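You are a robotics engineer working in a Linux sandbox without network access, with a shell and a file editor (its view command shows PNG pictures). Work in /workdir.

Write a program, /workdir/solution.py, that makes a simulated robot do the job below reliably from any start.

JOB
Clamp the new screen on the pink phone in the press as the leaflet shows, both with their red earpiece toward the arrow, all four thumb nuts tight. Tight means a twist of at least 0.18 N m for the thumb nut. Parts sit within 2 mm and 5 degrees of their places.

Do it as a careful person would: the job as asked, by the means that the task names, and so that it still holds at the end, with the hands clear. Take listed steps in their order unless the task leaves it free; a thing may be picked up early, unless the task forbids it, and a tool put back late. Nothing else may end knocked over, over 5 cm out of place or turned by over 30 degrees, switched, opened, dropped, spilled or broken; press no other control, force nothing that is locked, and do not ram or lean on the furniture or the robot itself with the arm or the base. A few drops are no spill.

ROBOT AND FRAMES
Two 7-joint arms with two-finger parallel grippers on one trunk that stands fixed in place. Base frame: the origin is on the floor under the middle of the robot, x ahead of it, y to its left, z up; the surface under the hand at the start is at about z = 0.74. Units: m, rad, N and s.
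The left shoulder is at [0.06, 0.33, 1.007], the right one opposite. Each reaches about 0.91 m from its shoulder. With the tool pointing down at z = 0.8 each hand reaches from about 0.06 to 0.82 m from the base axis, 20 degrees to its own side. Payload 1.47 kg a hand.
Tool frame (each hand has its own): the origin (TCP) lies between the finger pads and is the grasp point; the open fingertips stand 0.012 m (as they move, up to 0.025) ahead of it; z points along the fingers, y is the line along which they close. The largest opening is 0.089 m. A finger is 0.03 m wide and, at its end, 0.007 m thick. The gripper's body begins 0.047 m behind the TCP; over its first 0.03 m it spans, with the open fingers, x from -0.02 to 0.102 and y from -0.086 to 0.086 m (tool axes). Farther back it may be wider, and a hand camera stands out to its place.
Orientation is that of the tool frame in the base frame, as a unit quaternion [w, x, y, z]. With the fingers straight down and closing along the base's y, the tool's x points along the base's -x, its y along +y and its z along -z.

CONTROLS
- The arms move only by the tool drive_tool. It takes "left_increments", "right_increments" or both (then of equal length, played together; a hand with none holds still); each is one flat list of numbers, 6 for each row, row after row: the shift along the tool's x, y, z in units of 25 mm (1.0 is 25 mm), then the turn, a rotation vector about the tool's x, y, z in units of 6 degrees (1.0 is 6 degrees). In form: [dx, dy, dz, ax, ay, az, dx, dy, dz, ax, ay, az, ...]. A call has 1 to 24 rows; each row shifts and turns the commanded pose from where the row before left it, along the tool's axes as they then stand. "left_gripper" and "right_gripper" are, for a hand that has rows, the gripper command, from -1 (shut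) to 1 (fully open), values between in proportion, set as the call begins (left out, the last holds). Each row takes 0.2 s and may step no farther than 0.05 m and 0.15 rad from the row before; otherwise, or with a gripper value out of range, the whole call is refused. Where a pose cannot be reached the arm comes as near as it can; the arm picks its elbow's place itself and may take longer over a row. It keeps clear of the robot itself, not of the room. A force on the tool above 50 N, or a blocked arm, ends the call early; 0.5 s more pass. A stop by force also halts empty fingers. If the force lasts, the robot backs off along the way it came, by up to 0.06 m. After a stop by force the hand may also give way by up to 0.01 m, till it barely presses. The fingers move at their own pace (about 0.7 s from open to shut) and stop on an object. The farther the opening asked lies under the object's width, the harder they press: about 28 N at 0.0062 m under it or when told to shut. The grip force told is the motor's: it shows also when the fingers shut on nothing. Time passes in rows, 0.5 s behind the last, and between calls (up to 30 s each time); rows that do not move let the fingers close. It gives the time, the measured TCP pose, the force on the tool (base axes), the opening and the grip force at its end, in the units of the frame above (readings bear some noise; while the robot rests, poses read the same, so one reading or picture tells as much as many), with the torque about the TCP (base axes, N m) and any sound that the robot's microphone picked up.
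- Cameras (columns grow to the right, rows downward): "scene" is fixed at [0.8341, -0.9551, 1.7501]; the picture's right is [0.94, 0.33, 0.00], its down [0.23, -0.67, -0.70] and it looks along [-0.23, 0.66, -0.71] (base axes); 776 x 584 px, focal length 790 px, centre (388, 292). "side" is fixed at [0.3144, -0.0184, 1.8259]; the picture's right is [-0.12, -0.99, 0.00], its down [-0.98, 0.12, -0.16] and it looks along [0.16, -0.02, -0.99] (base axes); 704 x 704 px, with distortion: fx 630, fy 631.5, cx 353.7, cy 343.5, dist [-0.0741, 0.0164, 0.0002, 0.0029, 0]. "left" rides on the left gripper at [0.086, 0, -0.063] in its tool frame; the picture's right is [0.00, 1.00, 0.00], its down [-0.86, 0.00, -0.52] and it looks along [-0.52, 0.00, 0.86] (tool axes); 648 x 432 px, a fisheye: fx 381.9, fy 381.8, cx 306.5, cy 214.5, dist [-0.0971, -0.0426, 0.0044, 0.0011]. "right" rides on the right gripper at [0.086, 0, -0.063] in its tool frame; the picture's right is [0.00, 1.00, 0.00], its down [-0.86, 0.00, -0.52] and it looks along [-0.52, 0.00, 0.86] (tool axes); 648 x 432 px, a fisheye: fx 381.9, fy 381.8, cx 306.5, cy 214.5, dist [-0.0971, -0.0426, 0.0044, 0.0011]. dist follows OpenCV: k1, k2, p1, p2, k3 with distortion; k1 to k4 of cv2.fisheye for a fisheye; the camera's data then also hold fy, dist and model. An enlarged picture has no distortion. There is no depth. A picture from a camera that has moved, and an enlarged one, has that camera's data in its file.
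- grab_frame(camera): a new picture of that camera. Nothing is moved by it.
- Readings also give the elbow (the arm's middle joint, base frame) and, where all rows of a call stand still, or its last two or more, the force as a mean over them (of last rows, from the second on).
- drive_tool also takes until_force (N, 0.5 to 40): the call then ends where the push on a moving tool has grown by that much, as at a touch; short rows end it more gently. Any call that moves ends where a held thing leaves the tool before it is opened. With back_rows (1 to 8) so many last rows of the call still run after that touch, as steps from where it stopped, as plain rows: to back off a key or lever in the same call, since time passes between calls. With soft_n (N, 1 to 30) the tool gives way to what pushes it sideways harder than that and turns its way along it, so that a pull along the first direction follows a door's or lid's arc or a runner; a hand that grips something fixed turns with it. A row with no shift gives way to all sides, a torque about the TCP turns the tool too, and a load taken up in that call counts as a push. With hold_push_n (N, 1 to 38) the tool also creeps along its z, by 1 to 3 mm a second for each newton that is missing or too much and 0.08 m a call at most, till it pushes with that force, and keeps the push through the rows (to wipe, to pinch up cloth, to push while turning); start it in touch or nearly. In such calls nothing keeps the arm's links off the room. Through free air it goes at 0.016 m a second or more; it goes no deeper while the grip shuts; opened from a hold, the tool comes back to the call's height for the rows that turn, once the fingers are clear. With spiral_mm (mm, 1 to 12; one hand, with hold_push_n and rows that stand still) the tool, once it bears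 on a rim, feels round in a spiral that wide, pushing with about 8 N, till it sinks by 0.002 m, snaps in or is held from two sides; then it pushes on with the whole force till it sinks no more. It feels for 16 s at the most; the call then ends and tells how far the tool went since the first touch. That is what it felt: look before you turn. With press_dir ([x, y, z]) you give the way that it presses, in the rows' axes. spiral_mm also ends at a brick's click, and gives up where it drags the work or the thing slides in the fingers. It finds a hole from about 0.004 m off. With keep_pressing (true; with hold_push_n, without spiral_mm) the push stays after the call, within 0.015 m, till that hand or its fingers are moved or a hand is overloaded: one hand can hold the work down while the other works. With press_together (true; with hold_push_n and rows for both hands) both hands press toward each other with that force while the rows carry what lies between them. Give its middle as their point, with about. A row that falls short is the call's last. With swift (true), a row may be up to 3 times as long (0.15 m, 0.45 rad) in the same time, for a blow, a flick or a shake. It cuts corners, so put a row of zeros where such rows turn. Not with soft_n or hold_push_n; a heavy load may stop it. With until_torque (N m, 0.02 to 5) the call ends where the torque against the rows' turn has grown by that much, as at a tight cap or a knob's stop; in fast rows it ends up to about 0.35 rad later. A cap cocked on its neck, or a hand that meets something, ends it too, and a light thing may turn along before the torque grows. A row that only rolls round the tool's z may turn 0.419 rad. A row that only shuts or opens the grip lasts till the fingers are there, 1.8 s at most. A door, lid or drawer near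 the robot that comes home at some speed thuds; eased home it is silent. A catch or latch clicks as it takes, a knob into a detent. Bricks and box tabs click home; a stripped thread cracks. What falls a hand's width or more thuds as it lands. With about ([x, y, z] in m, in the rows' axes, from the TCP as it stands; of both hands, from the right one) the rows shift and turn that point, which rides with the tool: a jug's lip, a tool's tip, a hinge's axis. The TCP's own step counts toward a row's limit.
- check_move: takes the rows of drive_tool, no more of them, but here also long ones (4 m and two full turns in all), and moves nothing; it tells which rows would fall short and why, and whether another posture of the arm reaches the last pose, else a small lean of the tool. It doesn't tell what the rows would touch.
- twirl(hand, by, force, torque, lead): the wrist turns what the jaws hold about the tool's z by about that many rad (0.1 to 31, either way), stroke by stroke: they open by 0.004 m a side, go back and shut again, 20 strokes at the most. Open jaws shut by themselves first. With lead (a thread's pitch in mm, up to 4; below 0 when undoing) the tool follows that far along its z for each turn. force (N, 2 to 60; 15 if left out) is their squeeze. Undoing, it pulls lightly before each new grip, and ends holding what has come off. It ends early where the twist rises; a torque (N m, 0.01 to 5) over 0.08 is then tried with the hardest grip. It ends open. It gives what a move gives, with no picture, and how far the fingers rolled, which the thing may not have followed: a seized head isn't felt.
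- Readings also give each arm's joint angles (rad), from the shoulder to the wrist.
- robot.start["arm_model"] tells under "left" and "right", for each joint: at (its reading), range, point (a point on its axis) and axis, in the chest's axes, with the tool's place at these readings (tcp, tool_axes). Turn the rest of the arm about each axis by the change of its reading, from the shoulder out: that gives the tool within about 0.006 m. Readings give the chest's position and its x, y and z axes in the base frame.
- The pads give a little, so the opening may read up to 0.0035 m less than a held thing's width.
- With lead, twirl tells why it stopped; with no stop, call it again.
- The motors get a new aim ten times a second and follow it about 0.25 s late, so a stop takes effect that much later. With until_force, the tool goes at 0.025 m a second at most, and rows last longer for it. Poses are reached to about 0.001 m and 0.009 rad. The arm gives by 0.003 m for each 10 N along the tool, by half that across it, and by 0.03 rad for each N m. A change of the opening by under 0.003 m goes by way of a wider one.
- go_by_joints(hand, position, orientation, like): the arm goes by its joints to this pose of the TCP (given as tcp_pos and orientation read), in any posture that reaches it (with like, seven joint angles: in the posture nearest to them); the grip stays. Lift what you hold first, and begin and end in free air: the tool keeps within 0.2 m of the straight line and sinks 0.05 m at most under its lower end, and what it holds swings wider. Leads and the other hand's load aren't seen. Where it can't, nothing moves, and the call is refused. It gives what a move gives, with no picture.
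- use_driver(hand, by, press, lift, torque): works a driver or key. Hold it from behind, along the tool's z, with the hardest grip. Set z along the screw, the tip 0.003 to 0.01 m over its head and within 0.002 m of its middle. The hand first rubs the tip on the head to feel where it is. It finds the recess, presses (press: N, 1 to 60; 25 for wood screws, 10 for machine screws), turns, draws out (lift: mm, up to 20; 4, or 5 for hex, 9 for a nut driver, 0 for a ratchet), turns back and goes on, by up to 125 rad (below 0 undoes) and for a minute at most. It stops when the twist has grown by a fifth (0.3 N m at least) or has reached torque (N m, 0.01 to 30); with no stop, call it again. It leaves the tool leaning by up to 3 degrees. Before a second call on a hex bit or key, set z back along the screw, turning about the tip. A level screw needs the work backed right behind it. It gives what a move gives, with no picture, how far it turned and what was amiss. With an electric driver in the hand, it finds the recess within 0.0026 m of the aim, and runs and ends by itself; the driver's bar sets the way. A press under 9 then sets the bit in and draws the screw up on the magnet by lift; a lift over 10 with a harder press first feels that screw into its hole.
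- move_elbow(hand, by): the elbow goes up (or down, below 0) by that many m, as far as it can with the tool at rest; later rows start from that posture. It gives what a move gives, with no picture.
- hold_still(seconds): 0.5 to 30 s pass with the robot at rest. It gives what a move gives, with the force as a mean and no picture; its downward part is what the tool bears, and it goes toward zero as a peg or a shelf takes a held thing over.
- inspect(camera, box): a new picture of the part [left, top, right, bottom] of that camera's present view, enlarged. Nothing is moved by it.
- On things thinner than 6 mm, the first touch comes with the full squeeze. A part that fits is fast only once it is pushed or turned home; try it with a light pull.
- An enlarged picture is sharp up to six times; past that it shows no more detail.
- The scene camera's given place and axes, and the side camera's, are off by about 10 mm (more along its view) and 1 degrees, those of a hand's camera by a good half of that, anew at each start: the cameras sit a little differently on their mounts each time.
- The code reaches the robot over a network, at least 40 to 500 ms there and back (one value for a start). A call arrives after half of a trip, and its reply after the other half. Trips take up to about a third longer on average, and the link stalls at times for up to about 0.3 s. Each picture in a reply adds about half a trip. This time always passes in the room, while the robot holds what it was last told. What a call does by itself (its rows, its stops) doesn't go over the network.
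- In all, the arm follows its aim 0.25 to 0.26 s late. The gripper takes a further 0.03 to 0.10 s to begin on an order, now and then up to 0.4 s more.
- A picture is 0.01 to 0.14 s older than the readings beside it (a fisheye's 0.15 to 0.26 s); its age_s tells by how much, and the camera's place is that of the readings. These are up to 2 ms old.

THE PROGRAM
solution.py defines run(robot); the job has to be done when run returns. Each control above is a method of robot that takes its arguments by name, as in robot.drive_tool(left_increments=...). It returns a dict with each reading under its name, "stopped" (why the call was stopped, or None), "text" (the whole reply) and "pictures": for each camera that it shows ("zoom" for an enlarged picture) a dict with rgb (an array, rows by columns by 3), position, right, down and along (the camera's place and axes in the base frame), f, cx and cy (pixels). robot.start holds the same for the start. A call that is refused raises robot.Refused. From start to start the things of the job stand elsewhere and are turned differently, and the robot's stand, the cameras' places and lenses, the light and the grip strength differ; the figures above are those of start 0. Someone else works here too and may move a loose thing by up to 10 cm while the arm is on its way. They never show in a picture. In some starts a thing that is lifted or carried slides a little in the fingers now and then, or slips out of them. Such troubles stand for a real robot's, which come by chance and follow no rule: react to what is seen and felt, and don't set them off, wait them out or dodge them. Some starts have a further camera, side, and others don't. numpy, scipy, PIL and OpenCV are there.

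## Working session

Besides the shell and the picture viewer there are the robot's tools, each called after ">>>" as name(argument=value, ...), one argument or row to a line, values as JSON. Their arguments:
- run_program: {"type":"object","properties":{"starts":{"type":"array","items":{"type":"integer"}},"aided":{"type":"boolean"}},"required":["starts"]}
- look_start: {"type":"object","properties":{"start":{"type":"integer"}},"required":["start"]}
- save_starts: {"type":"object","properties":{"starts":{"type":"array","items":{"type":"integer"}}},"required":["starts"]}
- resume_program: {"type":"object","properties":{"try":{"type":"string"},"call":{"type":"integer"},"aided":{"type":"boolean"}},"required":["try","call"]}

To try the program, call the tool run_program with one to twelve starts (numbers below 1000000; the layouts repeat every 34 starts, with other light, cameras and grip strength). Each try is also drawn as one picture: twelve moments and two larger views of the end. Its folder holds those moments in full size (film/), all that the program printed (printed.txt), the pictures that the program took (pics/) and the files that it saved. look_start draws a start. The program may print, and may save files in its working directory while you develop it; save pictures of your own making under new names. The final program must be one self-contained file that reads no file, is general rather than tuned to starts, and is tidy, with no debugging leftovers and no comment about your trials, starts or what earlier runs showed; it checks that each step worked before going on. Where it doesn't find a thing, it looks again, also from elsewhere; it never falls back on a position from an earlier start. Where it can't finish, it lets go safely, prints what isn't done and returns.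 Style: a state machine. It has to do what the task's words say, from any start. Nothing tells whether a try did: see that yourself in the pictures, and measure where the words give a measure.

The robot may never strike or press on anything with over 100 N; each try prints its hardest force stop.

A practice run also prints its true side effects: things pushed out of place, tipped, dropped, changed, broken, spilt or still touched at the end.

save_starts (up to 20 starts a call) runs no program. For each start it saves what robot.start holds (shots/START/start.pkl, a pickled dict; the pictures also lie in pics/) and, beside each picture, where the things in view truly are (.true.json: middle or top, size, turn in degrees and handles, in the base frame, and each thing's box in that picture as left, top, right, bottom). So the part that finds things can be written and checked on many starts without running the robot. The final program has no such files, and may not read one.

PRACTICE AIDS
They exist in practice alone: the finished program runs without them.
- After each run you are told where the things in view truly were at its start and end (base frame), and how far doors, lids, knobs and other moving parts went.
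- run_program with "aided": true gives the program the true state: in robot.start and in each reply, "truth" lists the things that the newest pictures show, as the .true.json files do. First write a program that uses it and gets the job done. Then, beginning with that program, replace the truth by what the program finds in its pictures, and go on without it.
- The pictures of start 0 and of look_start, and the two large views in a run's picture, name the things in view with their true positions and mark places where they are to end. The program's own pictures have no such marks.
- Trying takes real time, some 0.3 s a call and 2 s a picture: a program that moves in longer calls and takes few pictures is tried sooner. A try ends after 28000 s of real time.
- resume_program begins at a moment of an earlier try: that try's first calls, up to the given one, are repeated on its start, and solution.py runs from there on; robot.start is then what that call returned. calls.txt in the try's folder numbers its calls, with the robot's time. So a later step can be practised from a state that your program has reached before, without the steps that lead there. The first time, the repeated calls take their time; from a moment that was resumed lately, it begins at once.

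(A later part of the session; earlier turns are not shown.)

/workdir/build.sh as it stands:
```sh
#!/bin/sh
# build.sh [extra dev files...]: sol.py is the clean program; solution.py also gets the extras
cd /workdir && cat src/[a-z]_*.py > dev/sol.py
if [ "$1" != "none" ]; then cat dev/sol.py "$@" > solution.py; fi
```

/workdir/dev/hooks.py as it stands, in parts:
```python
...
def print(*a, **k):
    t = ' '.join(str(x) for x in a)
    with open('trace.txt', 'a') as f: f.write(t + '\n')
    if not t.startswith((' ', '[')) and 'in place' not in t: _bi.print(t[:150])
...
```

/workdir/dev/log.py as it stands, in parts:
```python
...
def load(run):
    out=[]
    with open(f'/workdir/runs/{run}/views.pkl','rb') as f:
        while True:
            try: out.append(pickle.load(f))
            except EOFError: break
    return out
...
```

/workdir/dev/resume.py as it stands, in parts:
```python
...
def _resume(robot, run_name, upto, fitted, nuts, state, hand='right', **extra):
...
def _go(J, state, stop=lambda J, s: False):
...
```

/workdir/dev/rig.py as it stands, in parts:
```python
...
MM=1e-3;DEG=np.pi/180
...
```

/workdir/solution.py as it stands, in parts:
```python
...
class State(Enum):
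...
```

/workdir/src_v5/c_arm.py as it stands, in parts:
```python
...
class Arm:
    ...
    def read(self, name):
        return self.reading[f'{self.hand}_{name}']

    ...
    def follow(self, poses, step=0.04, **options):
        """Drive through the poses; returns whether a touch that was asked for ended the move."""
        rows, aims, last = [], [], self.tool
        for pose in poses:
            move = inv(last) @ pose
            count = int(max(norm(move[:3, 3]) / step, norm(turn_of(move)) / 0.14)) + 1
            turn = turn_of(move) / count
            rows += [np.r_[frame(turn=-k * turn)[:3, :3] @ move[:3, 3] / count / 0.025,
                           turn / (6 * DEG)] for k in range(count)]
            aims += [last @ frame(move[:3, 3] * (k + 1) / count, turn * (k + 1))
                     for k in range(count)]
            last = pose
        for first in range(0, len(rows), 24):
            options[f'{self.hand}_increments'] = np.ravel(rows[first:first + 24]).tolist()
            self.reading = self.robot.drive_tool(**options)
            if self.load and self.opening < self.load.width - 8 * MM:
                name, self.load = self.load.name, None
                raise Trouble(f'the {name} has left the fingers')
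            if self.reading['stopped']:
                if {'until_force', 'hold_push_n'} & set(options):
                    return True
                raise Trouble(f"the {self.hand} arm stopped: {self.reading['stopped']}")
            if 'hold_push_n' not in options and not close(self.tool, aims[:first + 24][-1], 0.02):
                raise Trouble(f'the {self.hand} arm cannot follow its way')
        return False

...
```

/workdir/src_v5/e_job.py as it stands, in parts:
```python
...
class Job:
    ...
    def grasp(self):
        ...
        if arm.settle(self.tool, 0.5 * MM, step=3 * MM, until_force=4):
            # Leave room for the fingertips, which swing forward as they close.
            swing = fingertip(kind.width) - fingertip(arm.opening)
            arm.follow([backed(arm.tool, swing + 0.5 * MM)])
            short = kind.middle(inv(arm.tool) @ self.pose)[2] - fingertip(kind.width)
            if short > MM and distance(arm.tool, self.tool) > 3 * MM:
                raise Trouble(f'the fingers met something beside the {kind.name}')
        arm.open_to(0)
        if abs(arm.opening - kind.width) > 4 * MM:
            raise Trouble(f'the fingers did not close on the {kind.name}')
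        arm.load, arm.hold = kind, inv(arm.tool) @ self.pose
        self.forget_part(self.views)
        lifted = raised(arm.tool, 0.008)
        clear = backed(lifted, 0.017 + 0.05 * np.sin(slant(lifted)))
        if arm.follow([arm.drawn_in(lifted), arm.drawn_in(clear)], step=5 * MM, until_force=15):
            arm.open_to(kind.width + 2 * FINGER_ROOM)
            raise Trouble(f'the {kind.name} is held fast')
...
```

```bash
cd /workdir; sed -n 1,300p src/a_sight.py
```

```text
"""Clamp a new screen on the pink phone in the press.

The hand cameras are calibrated on the press, then a state machine takes each part in turn:
find it, grasp it, measure how it sits in the fingers, seat it and look whether it is seated.
Poses are 4 x 4 matrices in the base frame; a part's origin is the middle of its underside.
"""
from contextlib import suppress
from dataclasses import dataclass, field
from enum import Enum, auto
from itertools import chain, product

import cv2
import numpy as np
from numpy.linalg import inv, norm
from scipy.optimize import least_squares
from scipy.spatial.transform import Rotation

MM = 1e-3
DEG = np.pi / 180
UP = np.array([0.0, 0.0, 1.0])


# ---------------------------------------------------------------- geometry

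def frame(place=(0, 0, 0), turn=(0, 0, 0)):
    """The pose with this origin and this rotation vector."""
    pose = np.eye(4)
    pose[:3, :3] = cv2.Rodrigues(np.array(turn, float))[0]
    pose[:3, 3] = place
    return pose


def yawed(angle):
    return frame(turn=(0, 0, angle))


def raised(pose, height):
    return frame((0, 0, height)) @ pose


def apply(pose, points):
    return points @ pose[:3, :3].T + pose[:3, 3]


def turn_of(pose):
    return Rotation.from_matrix(pose[:3, :3]).as_rotvec()


def tilt_of(pose):
    """The angle between a pose's z axis and the way up."""
    return np.arccos(np.clip(pose[2, 2], -1, 1))


def distance(a, b):
    return norm(a[:3, 3] - b[:3, 3])


def close(a, b, length):
    """Whether two poses differ by less than a length, a degree counting as 1.5 mm."""
    return distance(a, b) < length and norm(turn_of(inv(a) @ b)) < length / (1.5 * MM) * DEG


def at_height(flat, z):
    return np.concatenate([flat, np.full(flat.shape[:-1] + (1,), z)], -1)


def rounded(half_x, half_y, radius, x=0.0):
    """A rectangle with round corners, counterclockwise; given in mm, returned in m."""
    points = []
    for k, (sx, sy) in enumerate([(1, 1), (-1, 1), (-1, -1), (1, -1)]):
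        for a in (k + np.linspace(0, 1, 7)) * np.pi / 2:
            points.append((x + sx * (half_x - radius) + radius * np.cos(a),
                           sy * (half_y - radius) + radius * np.sin(a)))
    return np.array(points) * MM


def strip(x0, x1, half_y):
    return rounded((x1 - x0) / 2, half_y, 0, (x0 + x1) / 2)


def disc(radius):
    return rounded(radius, radius, radius)


def along_outline(polygon, spacing):
    """Evenly spaced points on a polygon, and its outward normals there."""
    steps = np.roll(polygon, -1, 0) - polygon
    lengths = norm(steps, axis=1)
    ends = np.cumsum(lengths)
    count = max(16, int(ends[-1] / spacing))
    places = (np.arange(count) + 0.5) * ends[-1] / count
    side = np.searchsorted(ends, places)
    heading = steps[side] / lengths[side, None]
    points = polygon[side] + heading * (places - ends[side] + lengths[side])[:, None]
    return points, heading[:, ::-1] * (1, -1)


# ---------------------------------------------------------------- the things of the job

MAT, LIGHT, GREEN, BLUE, GOLD, ROSE, PINK, RED, DARK, UNSEEN, ANY, SCARLET = range(12)
# log(red / green) and log(blue / green) of each colour, once balanced on the bench mat
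TINTS = [(MAT, -0.24, -0.12), (LIGHT, 0.0, 0.0), (GREEN, -0.56, -0.31), (BLUE, -0.5, 0.6),
         (GOLD, 0.2, -0.9), (GOLD, 0.05, -0.5), (ROSE, 0.27, 0.08), (PINK, 0.65, 0.25),
         (RED, 1.0, -0.07), (RED, 0.55, -0.05)]
MAT_RGB = np.array([0.77, 1.0, 0.885], np.float32)
# Thin red and pink marks blur into paler ones; a large red mark does not.
ALIKE = {PINK: (ROSE, PINK, RED), RED: (ROSE, PINK, RED), SCARLET: (RED,)}
AWAY, ALWAYS, FACING = -1, 0, 1


@dataclass(eq=False)
class Kind:
    """A prism with coloured marks on it, and how the fingers take it."""
    name: str
    outline: np.ndarray
    height: float
    colour: int
    sides: tuple                                # where its sides begin and end in a picture
    marks: list = field(default_factory=list)   # polygon, height, colour
    holes: list = field(default_factory=list)
    symmetry: int = 1                           # like turns about its axis; 0 if round
    width: float = 58 * MM                      # between the fingers
    waist: float = 5 * MM                       # the height that the fingertips must reach
    overlap: float = 3.5 * MM                   # and how much farther they had best go

    def __post_init__(self):
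        low, high = self.sides
        rims = [(self.outline, high, self.colour, AWAY)]
        if low is not None:
            rims += [(self.outline, low, self.colour, FACING), (self.outline, high, ANY, FACING)]
        rims += [(polygon, z, colour, ALWAYS) for polygon, z, colour in self.marks
                 if z <= self.height]
        rims += [(polygon, self.height, DARK, ALWAYS) for polygon in self.holes]
        self.radius = norm(self.outline, axis=1).max()
        self.rims = []
        for polygon, z, colour, when in rims:
            points, normals = along_outline(polygon, self.radius / 16)
            self.rims.append((at_height(points, z), at_height(normals, 0), colour, when))
        solids = [(self.outline, 0.0), (self.outline, self.height)]
        solids += [(polygon, z) for polygon, z, _ in self.marks if z > self.height]
        self.hull = np.vstack([at_height(along_outline(p, 6 * MM)[0], z) for p, z in solids])

    def middle(self, pose):
        return apply(pose, self.waist * UP)

    def edges(self, eye):
        """The edges that show from a place: points, tangents, outward directions and colour."""
        for points, normals, colour, when in self.rims:
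            keep = when * ((eye - points) * normals).sum(1) >= 0
            yield points[keep], np.cross(UP, normals[keep]), normals[keep], colour


class Nut(Kind):
    """A wheel on a hub, which may lie any way up."""
    hub, bore = 7.9 * MM, 3.4 * MM
    spokes = at_height(along_outline(disc(13), 0.8 * MM)[1], 0)

    def __post_init__(self):
        super().__post_init__()
        rings = [(self.hub, 0.0), (self.radius, self.sides[0]), (self.radius, self.height)]
        self.hull = np.vstack([self.spokes[::4] * radius + z * UP for radius, z in rings])
        self.core = 0.7 * self.hull + 0.3 * self.waist * UP

    def lying(self, middle, tilt, heading=0.0):
        return frame(middle, heading * UP) @ frame(turn=(0, tilt, 0)) @ frame(-self.waist * UP)

    def flipped(self, pose):
        return pose @ frame(2 * self.waist * UP, (np.pi, 0, 0))

    def edges(self, eye):
        low, high = self.sides
        elevation = np.arctan2(eye[2] - (low + high) / 2, norm(eye[:2]))
        above = elevation > 0
        face, near, far = (UP, high, low) if above else (-UP, low, high)
        rim, hub, bore = self.spokes, self.spokes[::2], self.spokes[::4]
        facing = rim @ eye > self.radius
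        rings = [(rim[~facing], self.radius, near, face, GOLD),
                 (rim[facing], self.radius, far, -face, ANY),
                 (hub[hub @ eye > self.hub] if above else hub, self.hub, 0.2 * MM, -UP, ANY)]
        if abs(elevation) > 20 * DEG:
            rings.append((bore, self.bore, self.height * above, 0 * UP, DARK))
        for normals, radius, z, outward, colour in rings:
            normals = normals[~self.hides(normals * radius + z * UP, eye)]
            yield normals * radius + z * UP, np.cross(UP, normals), normals + outward, colour
        flanks = rim[facing != np.roll(facing, 1)]
        levels = np.linspace(low + MM, high - MM, int(12 * np.cos(elevation)))
        normals = np.repeat(flanks, len(levels), 0)
        points = normals * self.radius + np.outer(np.tile(levels, len(flanks)), UP)
        yield points, np.tile(UP, (len(points), 1)), normals, ANY

    def hides(self, points, eye):
        rays = (eye - points) / norm(eye - points, axis=1, keepdims=True)
        steps = points + np.arange(2, 20, 2)[:, None, None] * MM * rays
        radius = np.where(steps[..., 2] > self.sides[0], self.radius, self.hub)
        return ((norm(steps[..., :2], axis=-1) < radius - 0.3 * MM)
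                & (steps[..., 2] > 0.3 * MM) & (steps[..., 2] < self.sides[1])).any(0)


# The press's studs in crosswise order, its guide pins, and their tops over its underside.
STUDS = np.array([(52, 44), (-52, -44), (52, -44), (-52, 44)]) * MM
PINS = np.array([(sx * x, sy * y) for x, y in [(62.35, 14), (36, 32.35)]
                 for sx, sy in product((1, -1), repeat=2)]) * MM
STUD_TOP, PIN_TOP = 50 * MM, 32 * MM
PITCH = 1 * MM

LAYER = rounded(58.85, 28.85, 8.3)
GREEN_PAD = Kind('green silicone pad', LAYER, 5 * MM, GREEN, (0.7 * MM, 4.7 * MM), symmetry=2,
                 waist=3 * MM, overlap=3 * MM)
PHONE = Kind('pink phone', LAYER, 8 * MM, PINK, (0.5 * MM, 7.3 * MM),
             marks=[(strip(-53.3, -46.4, 19.85), 6.8 * MM, BLUE),
                    (strip(-43, 19, 22), 7.2 * MM, DARK),
                    (strip(22.9, 52.85, 23.95), 6.8 * MM, GREEN)])
SCREEN = Kind('new screen', LAYER, 3 * MM, LIGHT, (0.3 * MM, 3 * MM),
              marks=[(strip(-44.35, 44.35, 25.4), 3 * MM, DARK),
                     (strip(50.25, 52.6, 6.9), 3 * MM, RED)], waist=1.5 * MM, overlap=2.5 * MM)
FOAM_PAD = Kind('yellow foam pad', rounded(58.7, 28.75, 8.3), 8 * MM, GOLD, (0.4 * MM, 7.8 * MM),
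                symmetry=2)
PLATE = Kind('pressure plate', strip(-65.65, 65.65, 55.65), 8 * MM, DARK, (0.0, 8 * MM),
             marks=[(disc(13), 34 * MM, BLUE)], holes=[disc(3.6) + place for place in STUDS],
             symmetry=2, width=26 * MM, waist=26 * MM, overlap=6 * MM)
NUT = Nut('thumb nut', disc(12.87), 15 * MM, GOLD, (4.4 * MM, 14.6 * MM), symmetry=0,
          width=25 * MM, waist=9.5 * MM, overlap=6 * MM)
PRESS = Kind('press', rounded(99.5, 61.6, 6), 12 * MM, LIGHT, (None, 12 * MM),
             marks=[(np.array([(76, -12), (94, 0), (76, 12)]) * MM, 12 * MM, SCARLET)])
STACK = [GREEN_PAD, PHONE, SCREEN, FOAM_PAD, PLATE]
EARPIECE = np.array(list(product((50.8, 51.4), range(-5, 6)))) * MM     # on phone and screen

LEAFLET_HALF_WIDTH, LEAFLET_DEPTH, LEAFLET_HEIGHT = 0.21, 0.193, 0.265
BOARD_HEIGHT = 6 * MM
BENCH_Z = 0.74

CELL = 2 * MM
GRID_ORIGIN = np.array([0.2, -0.6])
GRID = np.stack(np.meshgrid(np.arange(420), np.arange(600)), -1) * CELL + GRID_ORIGIN


# ---------------------------------------------------------------- pictures

def picture_pose(picture):
    u, _, vt = np.linalg.svd(np.array([picture[k] for k in ('right', 'down', 'along')]).T)
    pose = frame(picture['position'])
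    pose[:3, :3] = u @ vt
    return pose


class Camera:
    """A hand's camera: its stated mount, its calibrated mount and its white balance."""

    def __init__(self, picture, tool):
        self.stated = inv(tool) @ picture_pose(picture)
        self.mount = self.stated
        self.lens = {key: picture.get(key) for key in ('f', 'fy', 'cx', 'cy', 'model', 'dist')}
        self.size = np.array(picture['rgb'].shape[1::-1])
        pixels = picture['rgb'][::4, ::4].reshape(-1, 3).astype(np.float32)
        mat = pixels[(pixels[:, 1] > 1.1 * pixels[:, 0]) & (pixels[:, 1] > 1.03 * pixels[:, 2])]
        self.gains = MAT_RGB / np.median(mat if len(mat) else pixels, 0)


def to_pixels(lens, rays):
    """Project points given in a camera's own axes."""
    across = np.maximum(norm(rays[..., :2], axis=-1), 1e-9)
    if lens.get('model') == 'fisheye':
        angle = np.minimum(np.arctan2(across, rays[..., 2]), 1.2)
        scale = angle * np.polyval([*lens['dist'][::-1], 1], angle ** 2) / across
    else:
        scale = 1 / np.maximum(rays[..., 2], 1e-3)
    focal = (lens['f'], lens.get('fy') or lens['f'])
    return rays[..., :2] * scale[..., None] * focal + (lens['cx'], lens['cy'])


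def sample(image, pixels, method=cv2.INTER_LINEAR, outside=0):
    flat = pixels.reshape(len(pixels), -1, 2).astype(np.float32)
    values = cv2.remap(image, flat, None, method, borderValue=outside)
    return values.reshape(pixels.shape[:-1] + image.shape[2:])


def looks(labels, colour):
    return np.isin(labels, ALIKE.get(colour, colour))


class View:
    """One picture of a hand's camera, with each pixel sorted into a colour."""

    def __init__(self, picture, camera, tool_place, opening):
        self.lens, self.camera, self.opening = picture, camera, opening
        self.tool = picture_pose(picture) @ inv(camera.stated)
        self.tool[:3, 3] = tool_place
        self.rgb = cv2.GaussianBlur(picture['rgb'].astype(np.float32), (0, 0), 0.7) * camera.gains
        self.brightness = self.rgb.max(2)
        logs = np.log(self.rgb + 0.05)
        red, blue = logs[..., 0] - logs[..., 1], logs[..., 2] - logs[..., 1]
        nearest = np.argmin([(red - r) ** 2 + (blue - b) ** 2 for _, r, b in TINTS], 0)
        self.labels = np.array([colour for colour, _, _ in TINTS], np.uint8)[nearest]
        self.labels[self.brightness < np.where(self.labels == LIGHT, 0.6, 0.22)] = DARK

    @property
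    def pose(self):
        return self.tool @ self.camera.mount

    def project(self, points):
```

```bash
cd /workdir; sed -n 300,561p src/a_sight.py; cat src/b_bench.py
```

```text
    def project(self, points):
        return to_pixels(self.lens, apply(inv(self.pose), points))

    def ray_to(self, pose):
        return (pose - self.pose)[:3, 3] / distance(pose, self.pose)

    def behind_fingers(self, points):
        """Whether the fingers may stand between the camera and these points."""
        eye = self.camera.mount[:3, 3]
        rays = apply(inv(self.tool), points) - eye
        hidden = np.zeros(points.shape[:-1], bool)
        for x in (0.02, 0.0, -0.02):
            share = (x - eye[0]) / np.minimum(rays[..., 0], -1e-6)
            side = np.abs(eye[1] + share * rays[..., 1]) - self.opening / 2
            z = eye[2] + share * rays[..., 2]
            hidden |= (z < 0.036) & (side > -0.008) & (side < 0.024 + 1.5 * np.maximum(-z, 0))
        return hidden

    def colours(self, points):
        """The colour seen at each point; the fingers and the lens's black rim count as unseen."""
        labels = sample(self.labels, self.project(points), cv2.INTER_NEAREST, UNSEEN)
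        rays = apply(inv(self.pose), points)
        off_axis = np.arctan2(norm(rays[..., :2], axis=-1), rays[..., 2])
        doubtful = (labels == DARK) & (self.behind_fingers(points) | (off_axis > 0.8))
        labels[doubtful | (off_axis > 1.0)] = UNSEEN
        return labels

    def blot_out(self, points):
        """Count the outline of some points as unseen, once the thing there has gone."""
        corners = np.clip(self.project(points), -5000, 5000).astype(np.int32)
        cv2.fillConvexPoly(self.labels, cv2.convexHull(corners), UNSEEN)

    def likeness(self, colour):
        """An image that falls by about one at an edge where this colour ends."""
        if colour == DARK:
            return -np.log(self.brightness + 0.05) / 0.6
        return looks(self.labels, colour).astype(np.float32)


# ---------------------------------------------------------------- finding things

def pattern(kind):
    """A kind's patches as seen from above: polygon, polygons cut out, colour, whether it is so."""
    marks = [polygon for polygon, _, _ in kind.marks]
    half = np.abs(kind.outline).max(0)
    patches = [(kind.outline, marks, kind.colour, True)]
    patches += [(polygon, [], colour, True) for polygon, _, colour in kind.marks]
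    if kind is not SCREEN:
        inner, outer = (kind.outline * (1 + gap * MM / half) for gap in (4, 14))
        patches.append((outer, [inner], kind.colour, False))
    return patches


def match_pattern(patches, labels, yaws):
    """For each cell of a colour map, how well the pattern fits there at best, and at which yaw."""
    seen = (labels != UNSEEN).astype(np.float32)
    best, best_yaw = np.zeros_like(seen), np.zeros_like(seen)
    for yaw in yaws:
        turn = yawed(yaw)[:2, :2]
        size = np.abs(np.vstack([p[0] for p in patches]) @ turn.T).max(0) // CELL + 2
        score = 0
        for polygon, cuts, colour, wanted in patches:
            kernel = np.zeros((2 * size[::-1] + 1).astype(int), np.float32)
            for shape, value in [(polygon, 1)] + [(cut, 0) for cut in cuts]:
                corners = np.round((shape @ turn.T / CELL + size) * 16).astype(np.int32)
                cv2.fillPoly(kernel, [corners], value, shift=4)
            hits = (looks(labels, colour) == wanted) * seen
            if kernel.sum() < 150 and kernel.size > 1500:       # a small mark is easily missed
                hits = cv2.dilate(hits, np.ones((5, 5), np.uint8))
            kernel /= kernel.sum()
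            share, visible = (cv2.filter2D(m, -1, kernel, borderType=cv2.BORDER_CONSTANT)
                              for m in (hits, seen))
            score = score + np.minimum(share / np.maximum(visible, 0.6), 1) / len(patches)
        best_yaw[score > best] = yaw
        best = np.maximum(best, score)
    return best, best_yaw


def search(kind, view, z, allowed):
    """Rough poses at which a view may show this kind with its underside near z, best first."""
    labels = view.colours(at_height(GRID, z + kind.height))
    labels[~allowed] = UNSEEN
    telling = kind.marks[0][2] if kind in (PRESS, PLATE, SCREEN) else kind.colour
    rows, columns = np.nonzero(looks(labels, telling))
    if len(rows) < 8:
        return []
    pad = int(2 * kind.radius / CELL) + 8
    part = np.s_[max(0, rows.min() - pad):rows.max() + pad,
                 max(0, columns.min() - pad):columns.max() + pad]
    yaws = np.arange(0, 360 / kind.symmetry, 10) * DEG if kind.symmetry else [0.0]
    score, yaw = match_pattern(pattern(kind), labels[part], yaws)
    found = []
    while score.max() > 0.68 and len(found) < 6:
        cell = np.unravel_index(score.argmax(), score.shape)
        place = GRID[part][cell]
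        found.append((float(score[cell]), frame((*place, z), (0, 0, yaw[cell]))))
        score[norm(GRID[part] - place, axis=-1) < max(0.8 * kind.radius, 0.02)] = 0
    return found


def find_edges(kind, pose, view, reach):
    """Seek the kind's edges within reach of where the pose puts them.

    Returns the model points found, their pixels, the picture's normals scaled to m a pixel,
    and how many points should be in sight.
    """
    eye = view.pose[:3, 3]
    found, in_sight = [], 0
    for local, tangents, normals, colour in kind.edges(apply(inv(pose), eye)):
        points, outward = apply(pose, local), normals @ pose[:3, :3].T
        pixels = view.project(points)
        keep = ((pixels > 4) & (pixels < np.array(view.rgb.shape[1::-1]) - 5)).all(1)
        if kind is not PLATE and keep.any():
            keep &= np.any([view.colours(points + side * MM * outward) != UNSEEN
                            for side in (-2, 2)], 0)
        if not keep.any():
            continue
        local, points, outward, pixels = local[keep], points[keep], outward[keep], pixels[keep]
        in_sight += len(local)
        tangent = view.project(points + 0.1 * MM * tangents[keep] @ pose[:3, :3].T) - pixels
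        tangent /= norm(tangent, axis=1, keepdims=True) + 1e-12
        normal = tangent[:, ::-1] * (1, -1)
        shift = view.project(points + 0.1 * MM * outward) - pixels
        normal *= np.sign((normal * shift).sum(1, keepdims=True))
        pixel_size = norm(points - eye, axis=1) / view.lens['f']
        span = max(2.0, reach / np.median(pixel_size))
        offsets = np.arange(-span - 4, span + 4.1, 0.5)
        lines = (pixels[:, None, None] + offsets[:, None, None] * normal[:, None, None]
                 + np.array([-1.0, 0, 1])[:, None] * tangent[:, None, None])
        profile = sample(view.rgb, lines).mean(2)
        step = norm(profile[:, 9:-5] - profile[:, 5:-9], axis=-1)
        left, middle, right = step[:, :-2], step[:, 1:-1], step[:, 2:]
        merit = middle * (middle >= left) * (middle >= right)
        if colour != ANY:
            like = cv2.blur(sample(view.likeness(colour), lines).mean(2), (5, 1))
            merit *= np.clip(like[:, 3:-13] - like[:, 13:-3], 0, 1)
        merit *= 1 - 0.5 * (offsets[8:-8] / span) ** 2
        rows, peak = np.arange(len(local)), merit.argmax(1)
        a, b, c = left[rows, peak], middle[rows, peak], right[rows, peak]
        offset = offsets[8:-8][peak] + 0.25 * (a - c) / np.minimum(a - 2 * b + c, -1e-6)
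        good = merit[rows, peak] > 0.02
        found.append(np.c_[local, pixels + offset[:, None] * normal,
                           normal * pixel_size[:, None]][good])
    table = np.vstack(found) if found else np.zeros((0, 7))
    return table[:, :3], table[:, 3:5], table[:, 5:], in_sight


def misfit(pose, view, edges):
    """How far, in m, each edge point lies from where the pose puts it."""
    local, pixels, normals, _ = edges
    return ((view.project(apply(pose, local)) - pixels) * normals).sum(1)


def fit(kind, guess, view, reach=8 * MM, rise=10 * MM, tip=10 * DEG):
    """Fit a pose to the edges in a view; rise and tip tell how far off the guess may be.

    Returns the pose and the share of its edges that the view confirms.
    """
    doubt = np.array([0.03, 0.03, rise, tip, tip, 0.3])
    pixel_size = distance(guess, view.pose) / view.lens['f']
    pose, nudges = guess, [frame(d[:3], d[3:]) for d in np.eye(6) * 1e-5]
    for span in np.geomspace(reach, max(0.8 * MM, 2 * pixel_size), 7):
        edges = find_edges(kind, pose, view, span)
        if len(edges[0]) < 12:
            return guess, 0.0
        spread = max(span / 5, 0.5 * pixel_size)
        for _ in range(3):
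            error = misfit(pose, view, edges)
            slopes = np.array([misfit(pose @ n, view, edges) - error for n in nudges]).T / 1e-5
            weight = 25 / len(error) / (spread ** 2 + error ** 2)
            drift = inv(guess) @ pose
            change = -np.linalg.solve(
                slopes.T * weight @ slopes + np.diag(doubt ** -2),
                slopes.T * weight @ error + np.r_[drift[:3, 3], turn_of(drift)] / doubt ** 2)
            pose = pose @ frame(change[:3], change[3:])
    if kind is NUT and looks(view.colours(apply(pose, NUT.core)), GOLD).mean() < 0.3:
        return guess, 0.0
    near = misfit(pose, view, edges) / max(0.35 * MM, 1.2 * pixel_size)
    return pose, np.exp(-near ** 2 / 2).sum() / max(edges[3], 24)


def fit_closely(kind, guess, view):
    """The best of many fits, since one fit may settle on the wrong one of two close edges."""
    best = max((fit(kind, guess, view, reach) for reach in (7 * MM, 2.5 * MM)), key=share_of)
    for _ in range(2):
        pose, share = best
        nudges = [(view.ray_to(pose) * 3 * MM, (0, 0, 0)), ((0, 0, 2 * MM), (0, 0, 0)),
                  ((0, 0, 0), (4 * DEG, 0, 0)), ((0, 0, 0), (0, 3 * DEG, 0))]
        for (shift, turn), sign in product(nudges, (1, -1)):
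            start = frame(sign * np.array(shift)) @ pose @ frame(turn=sign * np.array(turn))
            best = max(best, fit(kind, start, view, 1.8 * MM), key=share_of)
        if best[1] < share + 0.03:
            break
    return best


def share_of(result):
    return result[1]


def is_steady(nut):
    """Whether a nut lies on one of its faces or on its rim, where it stays by itself."""
    return abs(np.sin(2 * tilt_of(nut))) < np.sin(8 * DEG)


def shows_earpiece(kind, pose, view):
    return looks(view.colours(apply(pose, at_height(EARPIECE, kind.height))), RED).mean() > 0.4


def measure(kind, guess, others, view):
    """Fit a part closely; if it does not lie quite as guessed, try the other guesses too."""
    def worth(result):
        return result[1] + 0.1 * (kind is NUT and is_steady(result[0]))

    best = fit_closely(kind, guess, view)
    sure, reach, tip = (0.85, 5 * MM, 3 * DEG) if kind is NUT else (0.55, 7 * MM, 20 * DEG)
    if best[1] < sure:
        fits = sorted((fit(kind, other, view, reach, tip=tip) for other in others), key=worth)
        rival = max((fit_closely(kind, pose, view) for pose, _ in fits[-2:]), key=worth)
        best = rival if worth(rival) > worth(best) + 0.04 else best
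    if kind in (PHONE, SCREEN) and not shows_earpiece(kind, best[0], view):
        turned = fit_closely(kind, best[0] @ yawed(np.pi), view)
        best = turned if shows_earpiece(kind, turned[0], view) else best
    return best


def ways_to_lie(kind, guess):
    if kind is not NUT:
        return [guess @ frame(turn=(x * DEG, y * DEG, 0))
                for x, y in product((-15, 0, 15), repeat=2)]
    lies = chain([(0, 0), (180, 0)], product([90], range(0, 360, 20)),
                 product((30, 60, 120, 150), range(0, 360, 45)))
    return [NUT.lying(NUT.middle(guess), tilt * DEG, heading * DEG) for tilt, heading in lies]


def calibrate(views, press):
    """Adjust the cameras' mounts and the press's pose to its edges in all these views.

    Returns the press's pose and the median misfit.
    """
    cameras = list({id(view.camera): view.camera for view in views}.values())
    sightings = []
    for view in views:
        pose, share = fit(PRESS, press, view, 32 * MM, 20 * MM, 3 * DEG)
        if share > 0.6:
            sightings.append((view, find_edges(PRESS, pose, view, 0.8 * MM)))
    if any(sum(view.camera is camera for view, _ in sightings) < 3 for camera in cameras):
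        return press, np.inf

    def set_up(x):
        for camera, change in zip(cameras, x[4:].reshape(-1, 6)):
            camera.mount = camera.stated @ frame(change[:3], change[3:])
        return press @ frame(x[:3], (0, 0, x[3]))

    def errors(x):
        pose = set_up(x)
        return np.concatenate([misfit(pose, view, edges) for view, edges in sightings] + [x / 50])

    x = np.zeros(4 + 6 * len(cameras))
    for spread in (5 * MM, 0.5 * MM, 0.12 * MM):
        x = least_squares(errors, x, loss='cauchy', f_scale=spread, x_scale=MM).x
    return set_up(x), np.median(np.abs(errors(x)))


# ---------------------------------------------------------------- the bench as a height map

COLOUR_HEIGHTS = np.array([0, 6, 21, 50, 26, 13, 21, 21, 24, 30]) * MM


def inside(polygon, margin=0.0):
    """The cells of the grid that lie within a margin of the convex hull of some points."""
    cells = np.zeros(GRID.shape[:2], np.uint8)
    corners = np.round((polygon[:, :2] - GRID_ORIGIN) / CELL * 16).astype(np.int32)
    cv2.fillConvexPoly(cells, cv2.convexHull(corners), 1, shift=4)
    return grown(cells, margin) > 0


def grown(image, margin):
    size = 2 * int(round(margin / CELL)) + 1
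    return cv2.dilate(image, cv2.getStructuringElement(cv2.MORPH_ELLIPSE, (size, size)))


def opened(image, width):
    """An image without its peaks and ridges that are narrower than a width."""
    return cv2.morphologyEx(image, cv2.MORPH_OPEN, np.ones((round(width / CELL),) * 2, np.uint8))


def look_up(image, points):
    cells = np.round((points[..., :2] - GRID_ORIGIN) / CELL).astype(int)
    return image[np.clip(cells[..., 1], 0, image.shape[0] - 1),
                 np.clip(cells[..., 0], 0, image.shape[1] - 1)]


class Bench:
    """What lies where on the bench: a colour map, and the press and leaflet as solids."""

    def __init__(self):
        self.z = BENCH_Z
        self.labels = np.full(GRID.shape[:2], UNSEEN, np.uint8)
        self.detail = np.zeros(GRID.shape[:2])
        self.press = None
        self.leaflet = None     # origin in the middle of its front edge, x toward its back
        self.fitted = []        # kind and pose of each part that is in the press

    def take_in(self, view, allowed=True, ageing=0.6):
        """Copy a view's colours into the map wherever it shows the bench well enough."""
        points = at_height(GRID, self.z + BOARD_HEIGHT)
        labels = cv2.medianBlur(view.colours(points), 3)
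        rays = view.pose[:3, 3] - points
        detail = rays[..., 2] / (rays ** 2).sum(-1)
        self.detail *= ageing
        better = allowed & (labels != UNSEEN) & (detail > self.detail)
        self.labels[better], self.detail[better] = labels[better], detail[better]

    def covered_by(self, kind, pose, view):
        """The cells that a thing stands on, or hides in a view."""
        points, eye = apply(pose, kind.hull), view.pose[:3, 3]
        stretch = (eye[2] - self.z - BOARD_HEIGHT) / (eye[2] - points[:, 2:])
        return inside(np.vstack([points, eye + (points - eye) * stretch]), 3 * MM)

    def find_leaflet(self):
        """Find the leaflet: a long straight edge with the mat before it and print behind it."""
        half = LEAFLET_HALF_WIDTH / MM
        patches = [(strip(6, 18, half - 4), [], LIGHT, True),
                   (strip(18, 150, half - 4), [], MAT, False),
                   (strip(-12, -2, half), [], MAT, True),
                   (strip(-2, 10, half + 20), [strip(-9, 19, half + 6)], MAT, True)]
        score, yaw = match_pattern(patches, self.labels, np.arange(-30, 31, 2) * DEG)
        cell = np.unravel_index(score.argmax(), score.shape)
        if score[cell] > 0.75:
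            self.leaflet = frame((*GRID[cell], self.z), (0, 0, yaw[cell]))

    def leaflet_corners(self):
        return apply(self.leaflet, np.array([
            (x, side * LEAFLET_HALF_WIDTH, z) for side in (1, -1)
            for x, z in [(0, 0), (LEAFLET_DEPTH, 0), (LEAFLET_DEPTH, LEAFLET_HEIGHT)]]))

    def leaflet_gap(self, points):
        """How far the nearest of some points is from the leaflet's slope and sides."""
        x, y, z = apply(inv(self.leaflet), points).T
        before = (z * LEAFLET_DEPTH - x * LEAFLET_HEIGHT) / np.hypot(LEAFLET_DEPTH, LEAFLET_HEIGHT)
        return np.maximum(before, np.abs(y) - LEAFLET_HALF_WIDTH).min()

    def mat(self):
        """The cells within the outline of the bench's mat, as far as that has been seen."""
        return inside(GRID[opened((self.labels == MAT).astype(np.uint8), 0.03) > 0])

    def in_sight(self, view):
        """The cells of the work area that neither leaflet nor fitted parts hide in a view."""
        corners, eye = self.leaflet_corners(), view.pose[:3, 3]
        drop = np.maximum(eye[2] - corners[:, 2:], 0.1 * (eye[2] - self.z))
        shadow = eye + (corners - eye) * (eye[2] - self.z) / drop
        hidden = [inside(np.vstack([corners, shadow]))]
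        hidden += [self.covered_by(kind, pose, view) for kind, pose in self.fitted]
        return (np.abs(GRID[..., 1] - self.press[1, 3]) < 0.57) & ~np.any(hidden, 0)

    def heights(self, without=None):
        """The top of everything but the leaflet, leaving out the colours of some cells."""
        heights = COLOUR_HEIGHTS[self.labels]
        # A narrow dark strip is the shaded side of its neighbour, and no higher than that.
        heights = np.where(self.labels == DARK, opened(heights, 0.01), heights)
        if without is not None:
            heights[without] = 0
        heights[inside(self.leaflet_corners(), 4 * MM)] = 2 * MM
        base = apply(self.press, PRESS.hull)
        heights[inside(base, 4 * MM)] = 0
        heights[inside(base, 1 * MM)] = PRESS.height
        solids = [apply(pose, at_height(kind.outline, kind.height)) for kind, pose in self.fitted]
        solids += [apply(pose, at_height(polygon, z)) for kind, pose in self.fitted
                   for polygon, z, _ in kind.marks if z > kind.height]
        solids += [apply(self.press, at_height(disc(3) + place, top))
                   for places, top in ((PINS, PIN_TOP), (STUDS, STUD_TOP)) for place in places]
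        for points in solids:
            cells = inside(points)
            heights[cells] = np.maximum(heights[cells], points[:, 2].max() - self.z)
        return (heights + self.z).astype(np.float32)
```

```bash
cd /workdir; cat dev/hooks.py dev/resume.py; cat dev/cases.py | head -60; cat dev/t_drop.py; ls; ls runs 2>/dev/null | tail -15
```

```text
# ================================================================ development hooks
import pickle as _pk, time as _time, os as _os
np.set_printoptions(suppress=True, precision=2, linewidth=220)
import builtins as _bi
_LOG = []
def print(*a, **k):
    t = ' '.join(str(x) for x in a)
    with open('trace.txt', 'a') as f: f.write(t + '\n')
    if not t.startswith((' ', '[')) and 'in place' not in t: _bi.print(t[:150])
_T0 = _time.time(); _JOB = [None]; _N = [0]; _STATE = ['']
def _yaw(T): return np.degrees(np.arctan2(T[1, 0], T[0, 0]))
def _show(T): return f'{T[:3,3]*1000} y{_yaw(T):.1f} t{np.degrees(tilt_of(T)):.1f}'
def _wrap_state(name):
    f = getattr(Job, name)
    def g(self):
        _JOB[0] = self; _STATE[0] = name
        print(f'[c{_CALLS[0]} {_time.time()-_T0:.0f}s/{max(a.reading["clock"] for a in self.arms):.0f}s] {name.upper()}', self.kind.name if self.kind else '', self.arm.hand, flush=True)
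        r = f(self)
        if name == 'calibrate':
            print('   press', _show(self.bench.press), 'leaflet', _show(self.bench.leaflet), [((a.camera.mount[:3,3]-a.camera.stated[:3,3])*1000, turn_of(a.camera.mount@inv(a.camera.stated))*1000) for a in self.arms])
        if name in ('approach',) and r is State.GRASP: h = inv(self.tool) @ self.pose; print('   grasp', self.arm.hand, _show(self.tool), f'lean {np.degrees(np.arcsin(self.tool[2,0])):.0f} hold {self.kind.middle(h)*1000} lean {np.degrees(np.arctan2(h[0,2],-h[2,2])):.0f} stretch {self.arm.stretch(self.tool):.3f}')
        if name in ('find',): print('   found', _show(self.pose))
        if name in ('grasp','seat','run_down'): print('   tool', _show(self.arm.tool), 'w', self.arm.opening, 'j', self.arm.read('joint angles'))
        if name == 'check': print('   miss', _show(inv(self.seat_pose)@self.pose))
        return r
    setattr(Job, name, g)
for _s in State:
    if _s is not State.END: _wrap_state(_s.name.lower())
_view_of = Arm.view_of
def _logged_view(self, picture):
    v = _view_of(self, picture); v.number = _N[0]; _N[0] += 1; j = _JOB[0]
    pic = {k: picture[k] for k in picture if k != 'rgb'}
    with open('views.pkl', 'ab') as f:
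        _pk.dump(dict(n=v.number, state=_STATE[0], kind=j.kind.name if j and j.kind else None, hand=self.hand, pic=pic, png=cv2.imencode('.png', picture['rgb'])[1], place=self.read('tcp_pos'), opening=self.opening, camera=dict(self.camera.__dict__), press=j.bench.press if j else None, leaflet=j.bench.leaflet if j else None, pose=j.pose if j else None, hold=self.hold if self.load else None, truth=_TRUTH[0]), f)
    return v
Arm.view_of = _logged_view
_TRUTH = [None]
_measure = measure
def measure(kind, guess, others, view):
    t0 = _time.time(); pose, share = _measure(kind, guess, others, view); t = ''; self = _JOB[0]
    if _TRUTH[0]:
        mid = apply(pose, np.array([0, 0, kind.hull[:, 2].max() / 2]))
        c = [x for x in _TRUTH[0] if kind.name in x['name']]
        if c:
            x = min(c, key=lambda x: norm(mid - x['centre'])); t = f"err {(mid-x['centre'])*1000} truth y{x['yaw']} t{x['tilt']}"
    h = inv(view.tool) @ pose
    print(f'   measure #{view.number}', _show(pose), f'share {share:.2f} {_time.time()-t0:.0f}s', t, f'hold {kind.middle(h)*1000} lean {np.degrees(np.arctan2(h[0,2],-h[2,2])):.0f}' if self.arm.load else '')
    return pose, share
_settle = Arm.settle
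def _logged_settle(self, goal, within=0.4*MM, **o):
    n = _CALLS[0]; r = _settle(self, goal, within, **o); m = inv(self.tool) @ goal
    if within < 2*MM or _CALLS[0]-n > 2: print(f'   settle {_CALLS[0]-n} calls', m[:3,3]*1000, turn_of(m)*1000, 'TOUCH' if r else '')
    return r
Arm.settle = _logged_settle
_lower = Job.lower
def _logged_lower(self, *a, **k):
    _lower(self, *a, **k); print(f'   lower gap {self.gap(self.seat_pose)*1000 if _STATE[0] == "seat" else 0:.1f}', _show(self.arm.tool@self.arm.hold), 'tool', _show(self.arm.tool), 'j', self.arm.read('joint angles'))
Job.lower = _logged_lower
_CALLS = [0]
class _Spy:
    def __init__(s, robot): s._r = robot; s.start = robot.start; s.Refused = robot.Refused
    def __getattr__(s, name):
        f = getattr(s._r, name)
        def g(**k):
            _CALLS[0] += 1; r = f(**k)
            if name in ('inspect', 'grab_frame'): _TRUTH[0] = r.get('truth')
            extra = [l for l in r['text'].split('\n') if l and not l.startswith(('left_', 'right_', 'chest', 'clock', 'left joint', 'right joint', 'truth'))] if name in ('drive_tool','twirl','move_elbow','hold_still') else []
            if name in ('twirl','move_elbow','go_by_joints') or 'hold_push_n' in k or (extra and name != 'hold_still') or r.get('stopped'):
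                h = k.get('hand') or ('left' if 'left_increments' in k else 'right')
                print(f'      call {_CALLS[0]} {name}', {a: b for a, b in k.items() if 'increments' not in a and a not in ('press_dir','position','orientation','like','lead','force','hand')}, [('TOUCH' if 'as much as was asked' in e else e[:160]) for e in extra], r.get(h + '_tcp_pos'), 'F', r.get(h + '_wrist_force'), 'T', r.get(h + '_ft_torque'), 'w', r.get(h + '_opening'))
            if _STATE[0] == 'prove' and name == 'drive_tool' and len(k) == 1 and len(list(k.values())[0]) == 6 and abs(list(k.values())[0][5] - 0.4775) < 0.01:
                h = list(k)[0].split('_')[0]; print(f'      step T {r[h + "_ft_torque"]} j7 {r[h + "_joint angles"][6]} w {r[h + "_opening"]}')
            return r
        return g
def run(robot):
    Job(_Spy(robot)).run()
    print(f'real {_time.time()-_T0:.0f}s calls {_CALLS[0]}', flush=True)


# ================================================================ resume hook
def _resume(robot, run_name, upto, fitted, nuts, state, hand='right', **extra):
    L = []
    with open(f'/workdir/runs/{run_name}/views.pkl', 'rb') as f:
        while len(L) <= upto:
            try: L.append(_pk.load(f))
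            except EOFError: break
    st = dict(_pk.load(open(f'/workdir/shots/{int(run_name.split("start")[1]) % 34}/start.pkl', 'rb'))); now = robot.start
    for k in now:
        if k != 'pictures' or len(now[k]) >= 3: st[k] = now[k]
    spy = _Spy(robot); spy.start = st
    J = Job(spy); _JOB[0] = J; e = L[-1]; B = J.bench
    B.press, B.leaflet = e['press'], e['leaflet']; B.z = B.press[2, 3]
    cams = {a.hand: a.camera for a in J.arms}
    for x in L: cams[x['hand']].__dict__.update(x['camera'])
    J.calibrated = True; last = None
    kinds = {k.name: k for k in STACK + [NUT]}
    for x in L:
        if x['pic'].get('model') == 'fisheye':
            pic = dict(x['pic'], rgb=cv2.imdecode(x['png'], 1)); v = View(pic, cams[x['hand']], x['place'], x['opening'])
            J.views.append(v); B.take_in(v, ageing=1.0 if x['state'] in ('survey', 'calibrate') else 0.6)
        if x['state'] == 'grasp': J.kind, J.pose = kinds[x['kind']], x['pose']; J.forget_part(J.views)
    for k in STACK[:fitted]:
        J.kind = k; B.fitted.append((k, J.seats()[0]))
    places = J.on_studs(J.stack_height())
    for x in L:
        if x['state'] == 'check' and x['kind'] == 'thumb nut' and len(J.nuts()) < nuts:
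            p = min(places, key=lambda p: distance(p, x['pose']))
            if not any(p is q for q in J.nuts()): B.fitted.append((NUT, p))
    J.arm = [a for a in J.arms if a.hand == hand][0]
    J.kind = (STACK + [NUT] * 5)[len(B.fitted)]; J.pose = e['pose']
    if extra.get('load'): J.arm.load, J.arm.hold = J.kind, e['hold']
    _N[0] = len(L)
    return J
def _go(J, state, stop=lambda J, s: False):
    while state is not State.END and not stop(J, state):
        try:
            state = getattr(J, state.name.lower())()
        except (Trouble, J.robot.Refused) as trouble:
            print(f'{state.name}: {trouble}'); J.setbacks += 1
            state = {State.GIVE_UP: State.PARK, State.PARK: State.END}.get(state, State.RECOVER)
        if J.setbacks > 10: print('TOO MANY'); break
    print(f'real {_time.time()-_T0:.0f}s calls {_CALLS[0]}')

def run(robot):
    t = robot.start['clock']; near = lambda x: abs(t - x) < 1.0
    def one_nut(n): return lambda J, s: len(J.nuts()) >= n
    if near(981.7):
        J = _resume(robot, '013_start16', 100, 5, 2, None); _go(J, State.NEXT_PART, one_nut(4))
    elif near(703.7):
        J = _resume(robot, '013_start11', 80, 5, 1, None); _go(J, State.FIND, one_nut(2))
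    elif near(975.7):
        J = _resume(robot, '013_start4', 94, 5, 3, None, 'left'); J.pose = None; _go(J, State.NEXT_PART)
        if len(J.tight) == 4:
            print('SECOND ROUND'); J.tight = set(); _go(J, State.PROVE)
    elif near(378.0):
        J = _resume(robot, '013_start12', 55, 4, 0, None, load=True); arm = J.arm
        J.seat_pose = seat = min(J.seats(), key=lambda p: norm(turn_of(inv(p) @ J.pose)))
        J.measure_hold(); print('  gap', J.gap(seat))
        for way in ({'soft_n': 1.5}, {'spiral_mm': 3}):
            if J.gap(seat) > 1.8 * MM:
                J.press_down([arm.tool] * 8, 6, **way); J.measure_hold(); print('  gap', J.gap(seat))
        J.let_go(); J.check()
    else: print('unknown moment', t)
import os; os.environ['OMP_NUM_THREADS']=os.environ['OPENBLAS_NUM_THREADS']='1'
from rig import *
from multiprocessing import Pool
cv2.setNumThreads(1)
inv=np.linalg.inv
D=pickle.load(open('drops.pkl','rb'))
J,L=job_at('020_start81',24); B=J.bench; B.labels[:]=S.MAT; OB=[]; SE=[]; FI=[]
for k in S.STACK[:4]:
    J.kind=k; FI.append(list(B.fitted)); OB.append(S.Obstacles(B)); SE.append(J.seats()); B.fitted.append((k,J.seats()[0]))
def one(a):
    k,i=a; kind=S.STACK[k]; T=D[k][i]; pose=B.press@T
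    tilt=np.degrees(S.tilt_of(T)); roll=np.degrees(np.arcsin(T[2,1])); t0=time.time()
    arm,tool=S.plan_grasp(J.arms,kind,pose,SE[k],OB[k],[],0)
    if arm is None: return k,i,tilt,roll,None,None,None,time.time()-t0
    h=inv(tool)@pose; e=S.apply(h,np.array([(-h[0,3]/h[0,0],s*.029,z) for s in (1,-1) for z in (0,kind.height)]))
    out=[e[2*s+np.argmax(np.abs(e[2*s:2*s+2,1])-1e-5*np.arange(2)),2] for s in (0,1)]
    return k,i,tilt,roll,(S.fingertip(.058)-max(e[1,2],e[3,2]))*1000,np.degrees(np.arcsin(h[1,2])),h[0,3]*1000,time.time()-t0
if __name__=='__main__':
    with Pool(2) as p: R=p.map(one,[(k,i) for k in range(4) for i in range(150)],5)
    for k in range(4):
        r=[x for x in R if x[0]==k]; ok=[x for x in r if x[4] is not None]; A=np.array([x[4:] for x in ok])
        print(S.STACK[k].name,'no grasp',len(r)-len(ok),'of',len(r),'| past top edge',np.percentile(A[:,0],[0,10,50]).round(1),'rolled',(abs(A[:,1])>1).sum(),'max',abs(A[:,1]).max().round(),'shift>31',(abs(A[:,2])>31).sum(),'time',np.max([x[7] for x in r]).round(1))
        print('   ',' '.join(f'{x[1]}:t{x[2]:.0f}r{x[3]:.0f}' for x in r if x[4] is None))
build.sh
dev
lay.py
mont.py
pics
runs
shots
showlog.py
solution.py
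src
src_v1
src_v2
src_v3
src_v4
src_v5
start0
v
019_start48
019_start72
019_start9
020_start34
020_start36
020_start43
020_start44
020_start47
020_start49
020_start69
020_start73
020_start74
020_start77
020_start81
020_start83
```

```bash
cd /workdir; python3 - <<'E'
import re
p='src/e_job.py'; s=open(p).read()
s=s.replace("if abs(arm.opening - kind.width) > 4 * MM:","if not 0.8 * kind.width < arm.opening < kind.width + 4 * MM:")
open(p,'w').write(s)
p='src/c_arm.py'; s=open(p).read()
s=s.replace("self.opening < self.load.width - 8 * MM:","self.opening < 0.7 * self.load.width:")
open(p,'w').write(s)
E
grep -n "c1[2-5][0-9] " -A4 runs/020_start81/trace.txt | cut -c1-220 | head -70; sed -n 138,150p runs/020_start81/calls.txt | cut -c1-150; cat dev/rig.py
```

```text
45:[c121 266s/192s] CHECK pink phone left
46-   measure #35 [630.4   94.74 756.99] y89.7 t0.1 share 0.83 3s err [ 0.4  -0.27 -0.01] truth y-90.0 t0 
47-the pink phone is in place
48-   miss [ 0.02 -0.27  0.01] y-0.2 t0.1
49:[c123 270s/194s] NEXT_PART pink phone left
50:[c123 270s/194s] FIND new screen left
51-   found [465.34 243.92 752.28] y111.4 t1.8
52:[c123 273s/194s] APPROACH new screen left
53-   measure #37 [466.14 244.22 752.8 ] y111.9 t0.1 share 0.58 3s err [0.14 0.21 0.3 ] truth y-68.0 t0 
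54-   grasp left [466.12 244.19 773.19] y-68.1 t179.9 lean -0 hold [-0.   0.  18.9] lean -0 stretch 0.339
55:[c128 288s/202s] GRASP new screen left
56-   settle 1 calls [ 0.04 -0.52 -0.09] [-1.97  1.31  1.65] 
57-   settle 2 calls [ 0.08 -0.43 -0.49] [ 1.88 -3.71  1.65] 
58-   tool [466.  244.8 798.9] y-68.0 t179.8 w 0.0578 j [0.452, 0.124, -0.241, 2.447, 0.061, 0.572, -1.026]
59:[c136 304s/216s] CARRY new screen left
60-   measure #39 [465.86 244.52 778.88] y111.9 t1.0 share 0.77 1s err [-0.12 -0.47 -0.62] truth y-68.0 t1 hold [ 0.11  0.2  18.32] lean 0
61:[c138 308s/217s] SEAT new screen left
62-      call 139 drive_tool {} ['stopped in row 10 (left hand): the held thing left the tool; the commanded pose is now the measured one'] [0.6161, 0.1062, 0.8286] F [0.5, -0.9, -0.2] T [0.05, 0.01, 0.01] w 0.0002
63-SEAT: the new screen has left the fingers
64:[c139 313s/220s] RECOVER new screen left
65:[c143 317s/224s] FIND new screen left
66-   found [616.96 121.51 776.4 ] y94.6 t24.4
67:[c143 324s/224s] APPROACH new screen left
68-   measure #42 [616.62 121.52 777.38] y94.8 t25.8 share 0.82 2s err [ 0.27  0.57 -0.27] truth y-85.0 t26 
69-APPROACH: the new screen lies where no grasp fits
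70:[c148 351s/240s] RECOVER new screen left
71:[c150 354s/242s] FIND new screen left
72-   found [616.78 121.79 776.99] y94.8 t24.9
73:[c150 366s/242s] APPROACH new screen left
74-   measure #45 [616.44 121.21 777.18] y94.8 t25.8 share 0.81 1s err [ 0.09  0.26 -0.47] truth y-85.0 t26 
75-APPROACH: the new screen lies where no grasp fits
76:[c155 389s/255s] RECOVER new screen left
77:[c158 394s/260s] FIND new screen left
78-   found [262.46 341.28 751.84] y69.7 t6.8
79:[c158 435s/260s] APPROACH new screen left
80-   measure #48 [325.48 319.76 823.03] y87.6 t42.5 share 0.51 7s err [-292.53  198.76   45.14] truth y-85.0 t26 
81-APPROACH: the new screen is no longer there
82-[c163 472s/295s] RECOVER new screen left
83-[c167 481s/303s] FIND new screen left
138 216.8 s inspect
139 220.4 s drive_tool
140 221.6 s drive_tool
141 223.2 s drive_tool
142 224.2 s hold_still
143 224.3 s grab_frame
144 232.4 s drive_tool
145 233.5 s hold_still
146 233.5 s grab_frame
147 240.0 s hold_still
148 240.1 s inspect
149 242.3 s hold_still
150 242.4 s grab_frame
from log import *
MM=1e-3;DEG=np.pi/180
class Robot:
    def __init__(s,start): s.start=pickle.load(open(f'/workdir/shots/{start}/start.pkl','rb')); s.Refused=KeyError
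def job_at(run,upto,fitted=5):
    start=int(run.split("start")[1])%34; J=S.Job(Robot(start)); L=load(run)[:upto+1]; e=L[-1]; B=J.bench
    B.press,B.leaflet=e['press'],e['leaflet']; B.z=B.press[2,3]
    for a in J.arms:
        for x in L:
            if x['hand']==a.hand: a.camera.__dict__.update(x['camera'])
    cams={a.hand:a.camera for a in J.arms}
    names=[k.name for k in S.STACK+[S.NUT]]; last=None
    for x in L:
        while x['kind'] and len(B.fitted)<min(names.index(x['kind']),5):
            J.kind=S.STACK[len(B.fitted)]; B.fitted.append((J.kind,J.seats()[0]))
        if x['state']=='check' and x['kind']=='thumb nut':
            p=min(J.on_studs(J.stack_height()),key=lambda p:np.linalg.norm(p[:2,3]-x['place'][:2]))
            if not any(S.distance(p,q)<.01 for q in J.nuts()): B.fitted.append((S.NUT,p))
        if x['pic'].get('model')=='fisheye':
            v=view(x,cams[x['hand']]); J.views.append(v)
            if x['state'] in('survey','calibrate'): B.take_in(v,ageing=1.0)
            else: B.take_in(v,B.in_sight(v))
    return J,L
def show_map(B,path='/workdir/v/a.png',without=None):
    a=PAL[B.labels]; h=np.clip((B.heights(without)-B.z)/0.06*255,0,255).astype(np.uint8)
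    f=lambda im: np.ascontiguousarray(im.transpose(1,0,2)[::-1,::-1])
    mont.mont([f(a),f(cv2.applyColorMap(h,cv2.COLORMAP_JET))],path,2,800)
```

```bash
cd /workdir; cat > dev/cases.py <<'E'

def run(robot):
    t = robot.start['clock']; near = lambda x: abs(t - x) < 1.0
    if near(224.3):
        J = _resume(robot, '020_start81', 40, 2, 0, None, 'left'); _go(J, State.FIND, lambda J, s: len(J.bench.fitted) >= 3)
    else: print('unknown moment', t)
E
./build.sh dev/hooks.py dev/resume.py dev/cases.py; python3 -c "import ast;ast.parse(open('/workdir/solution.py').read())"
```

```text
(no output)
```

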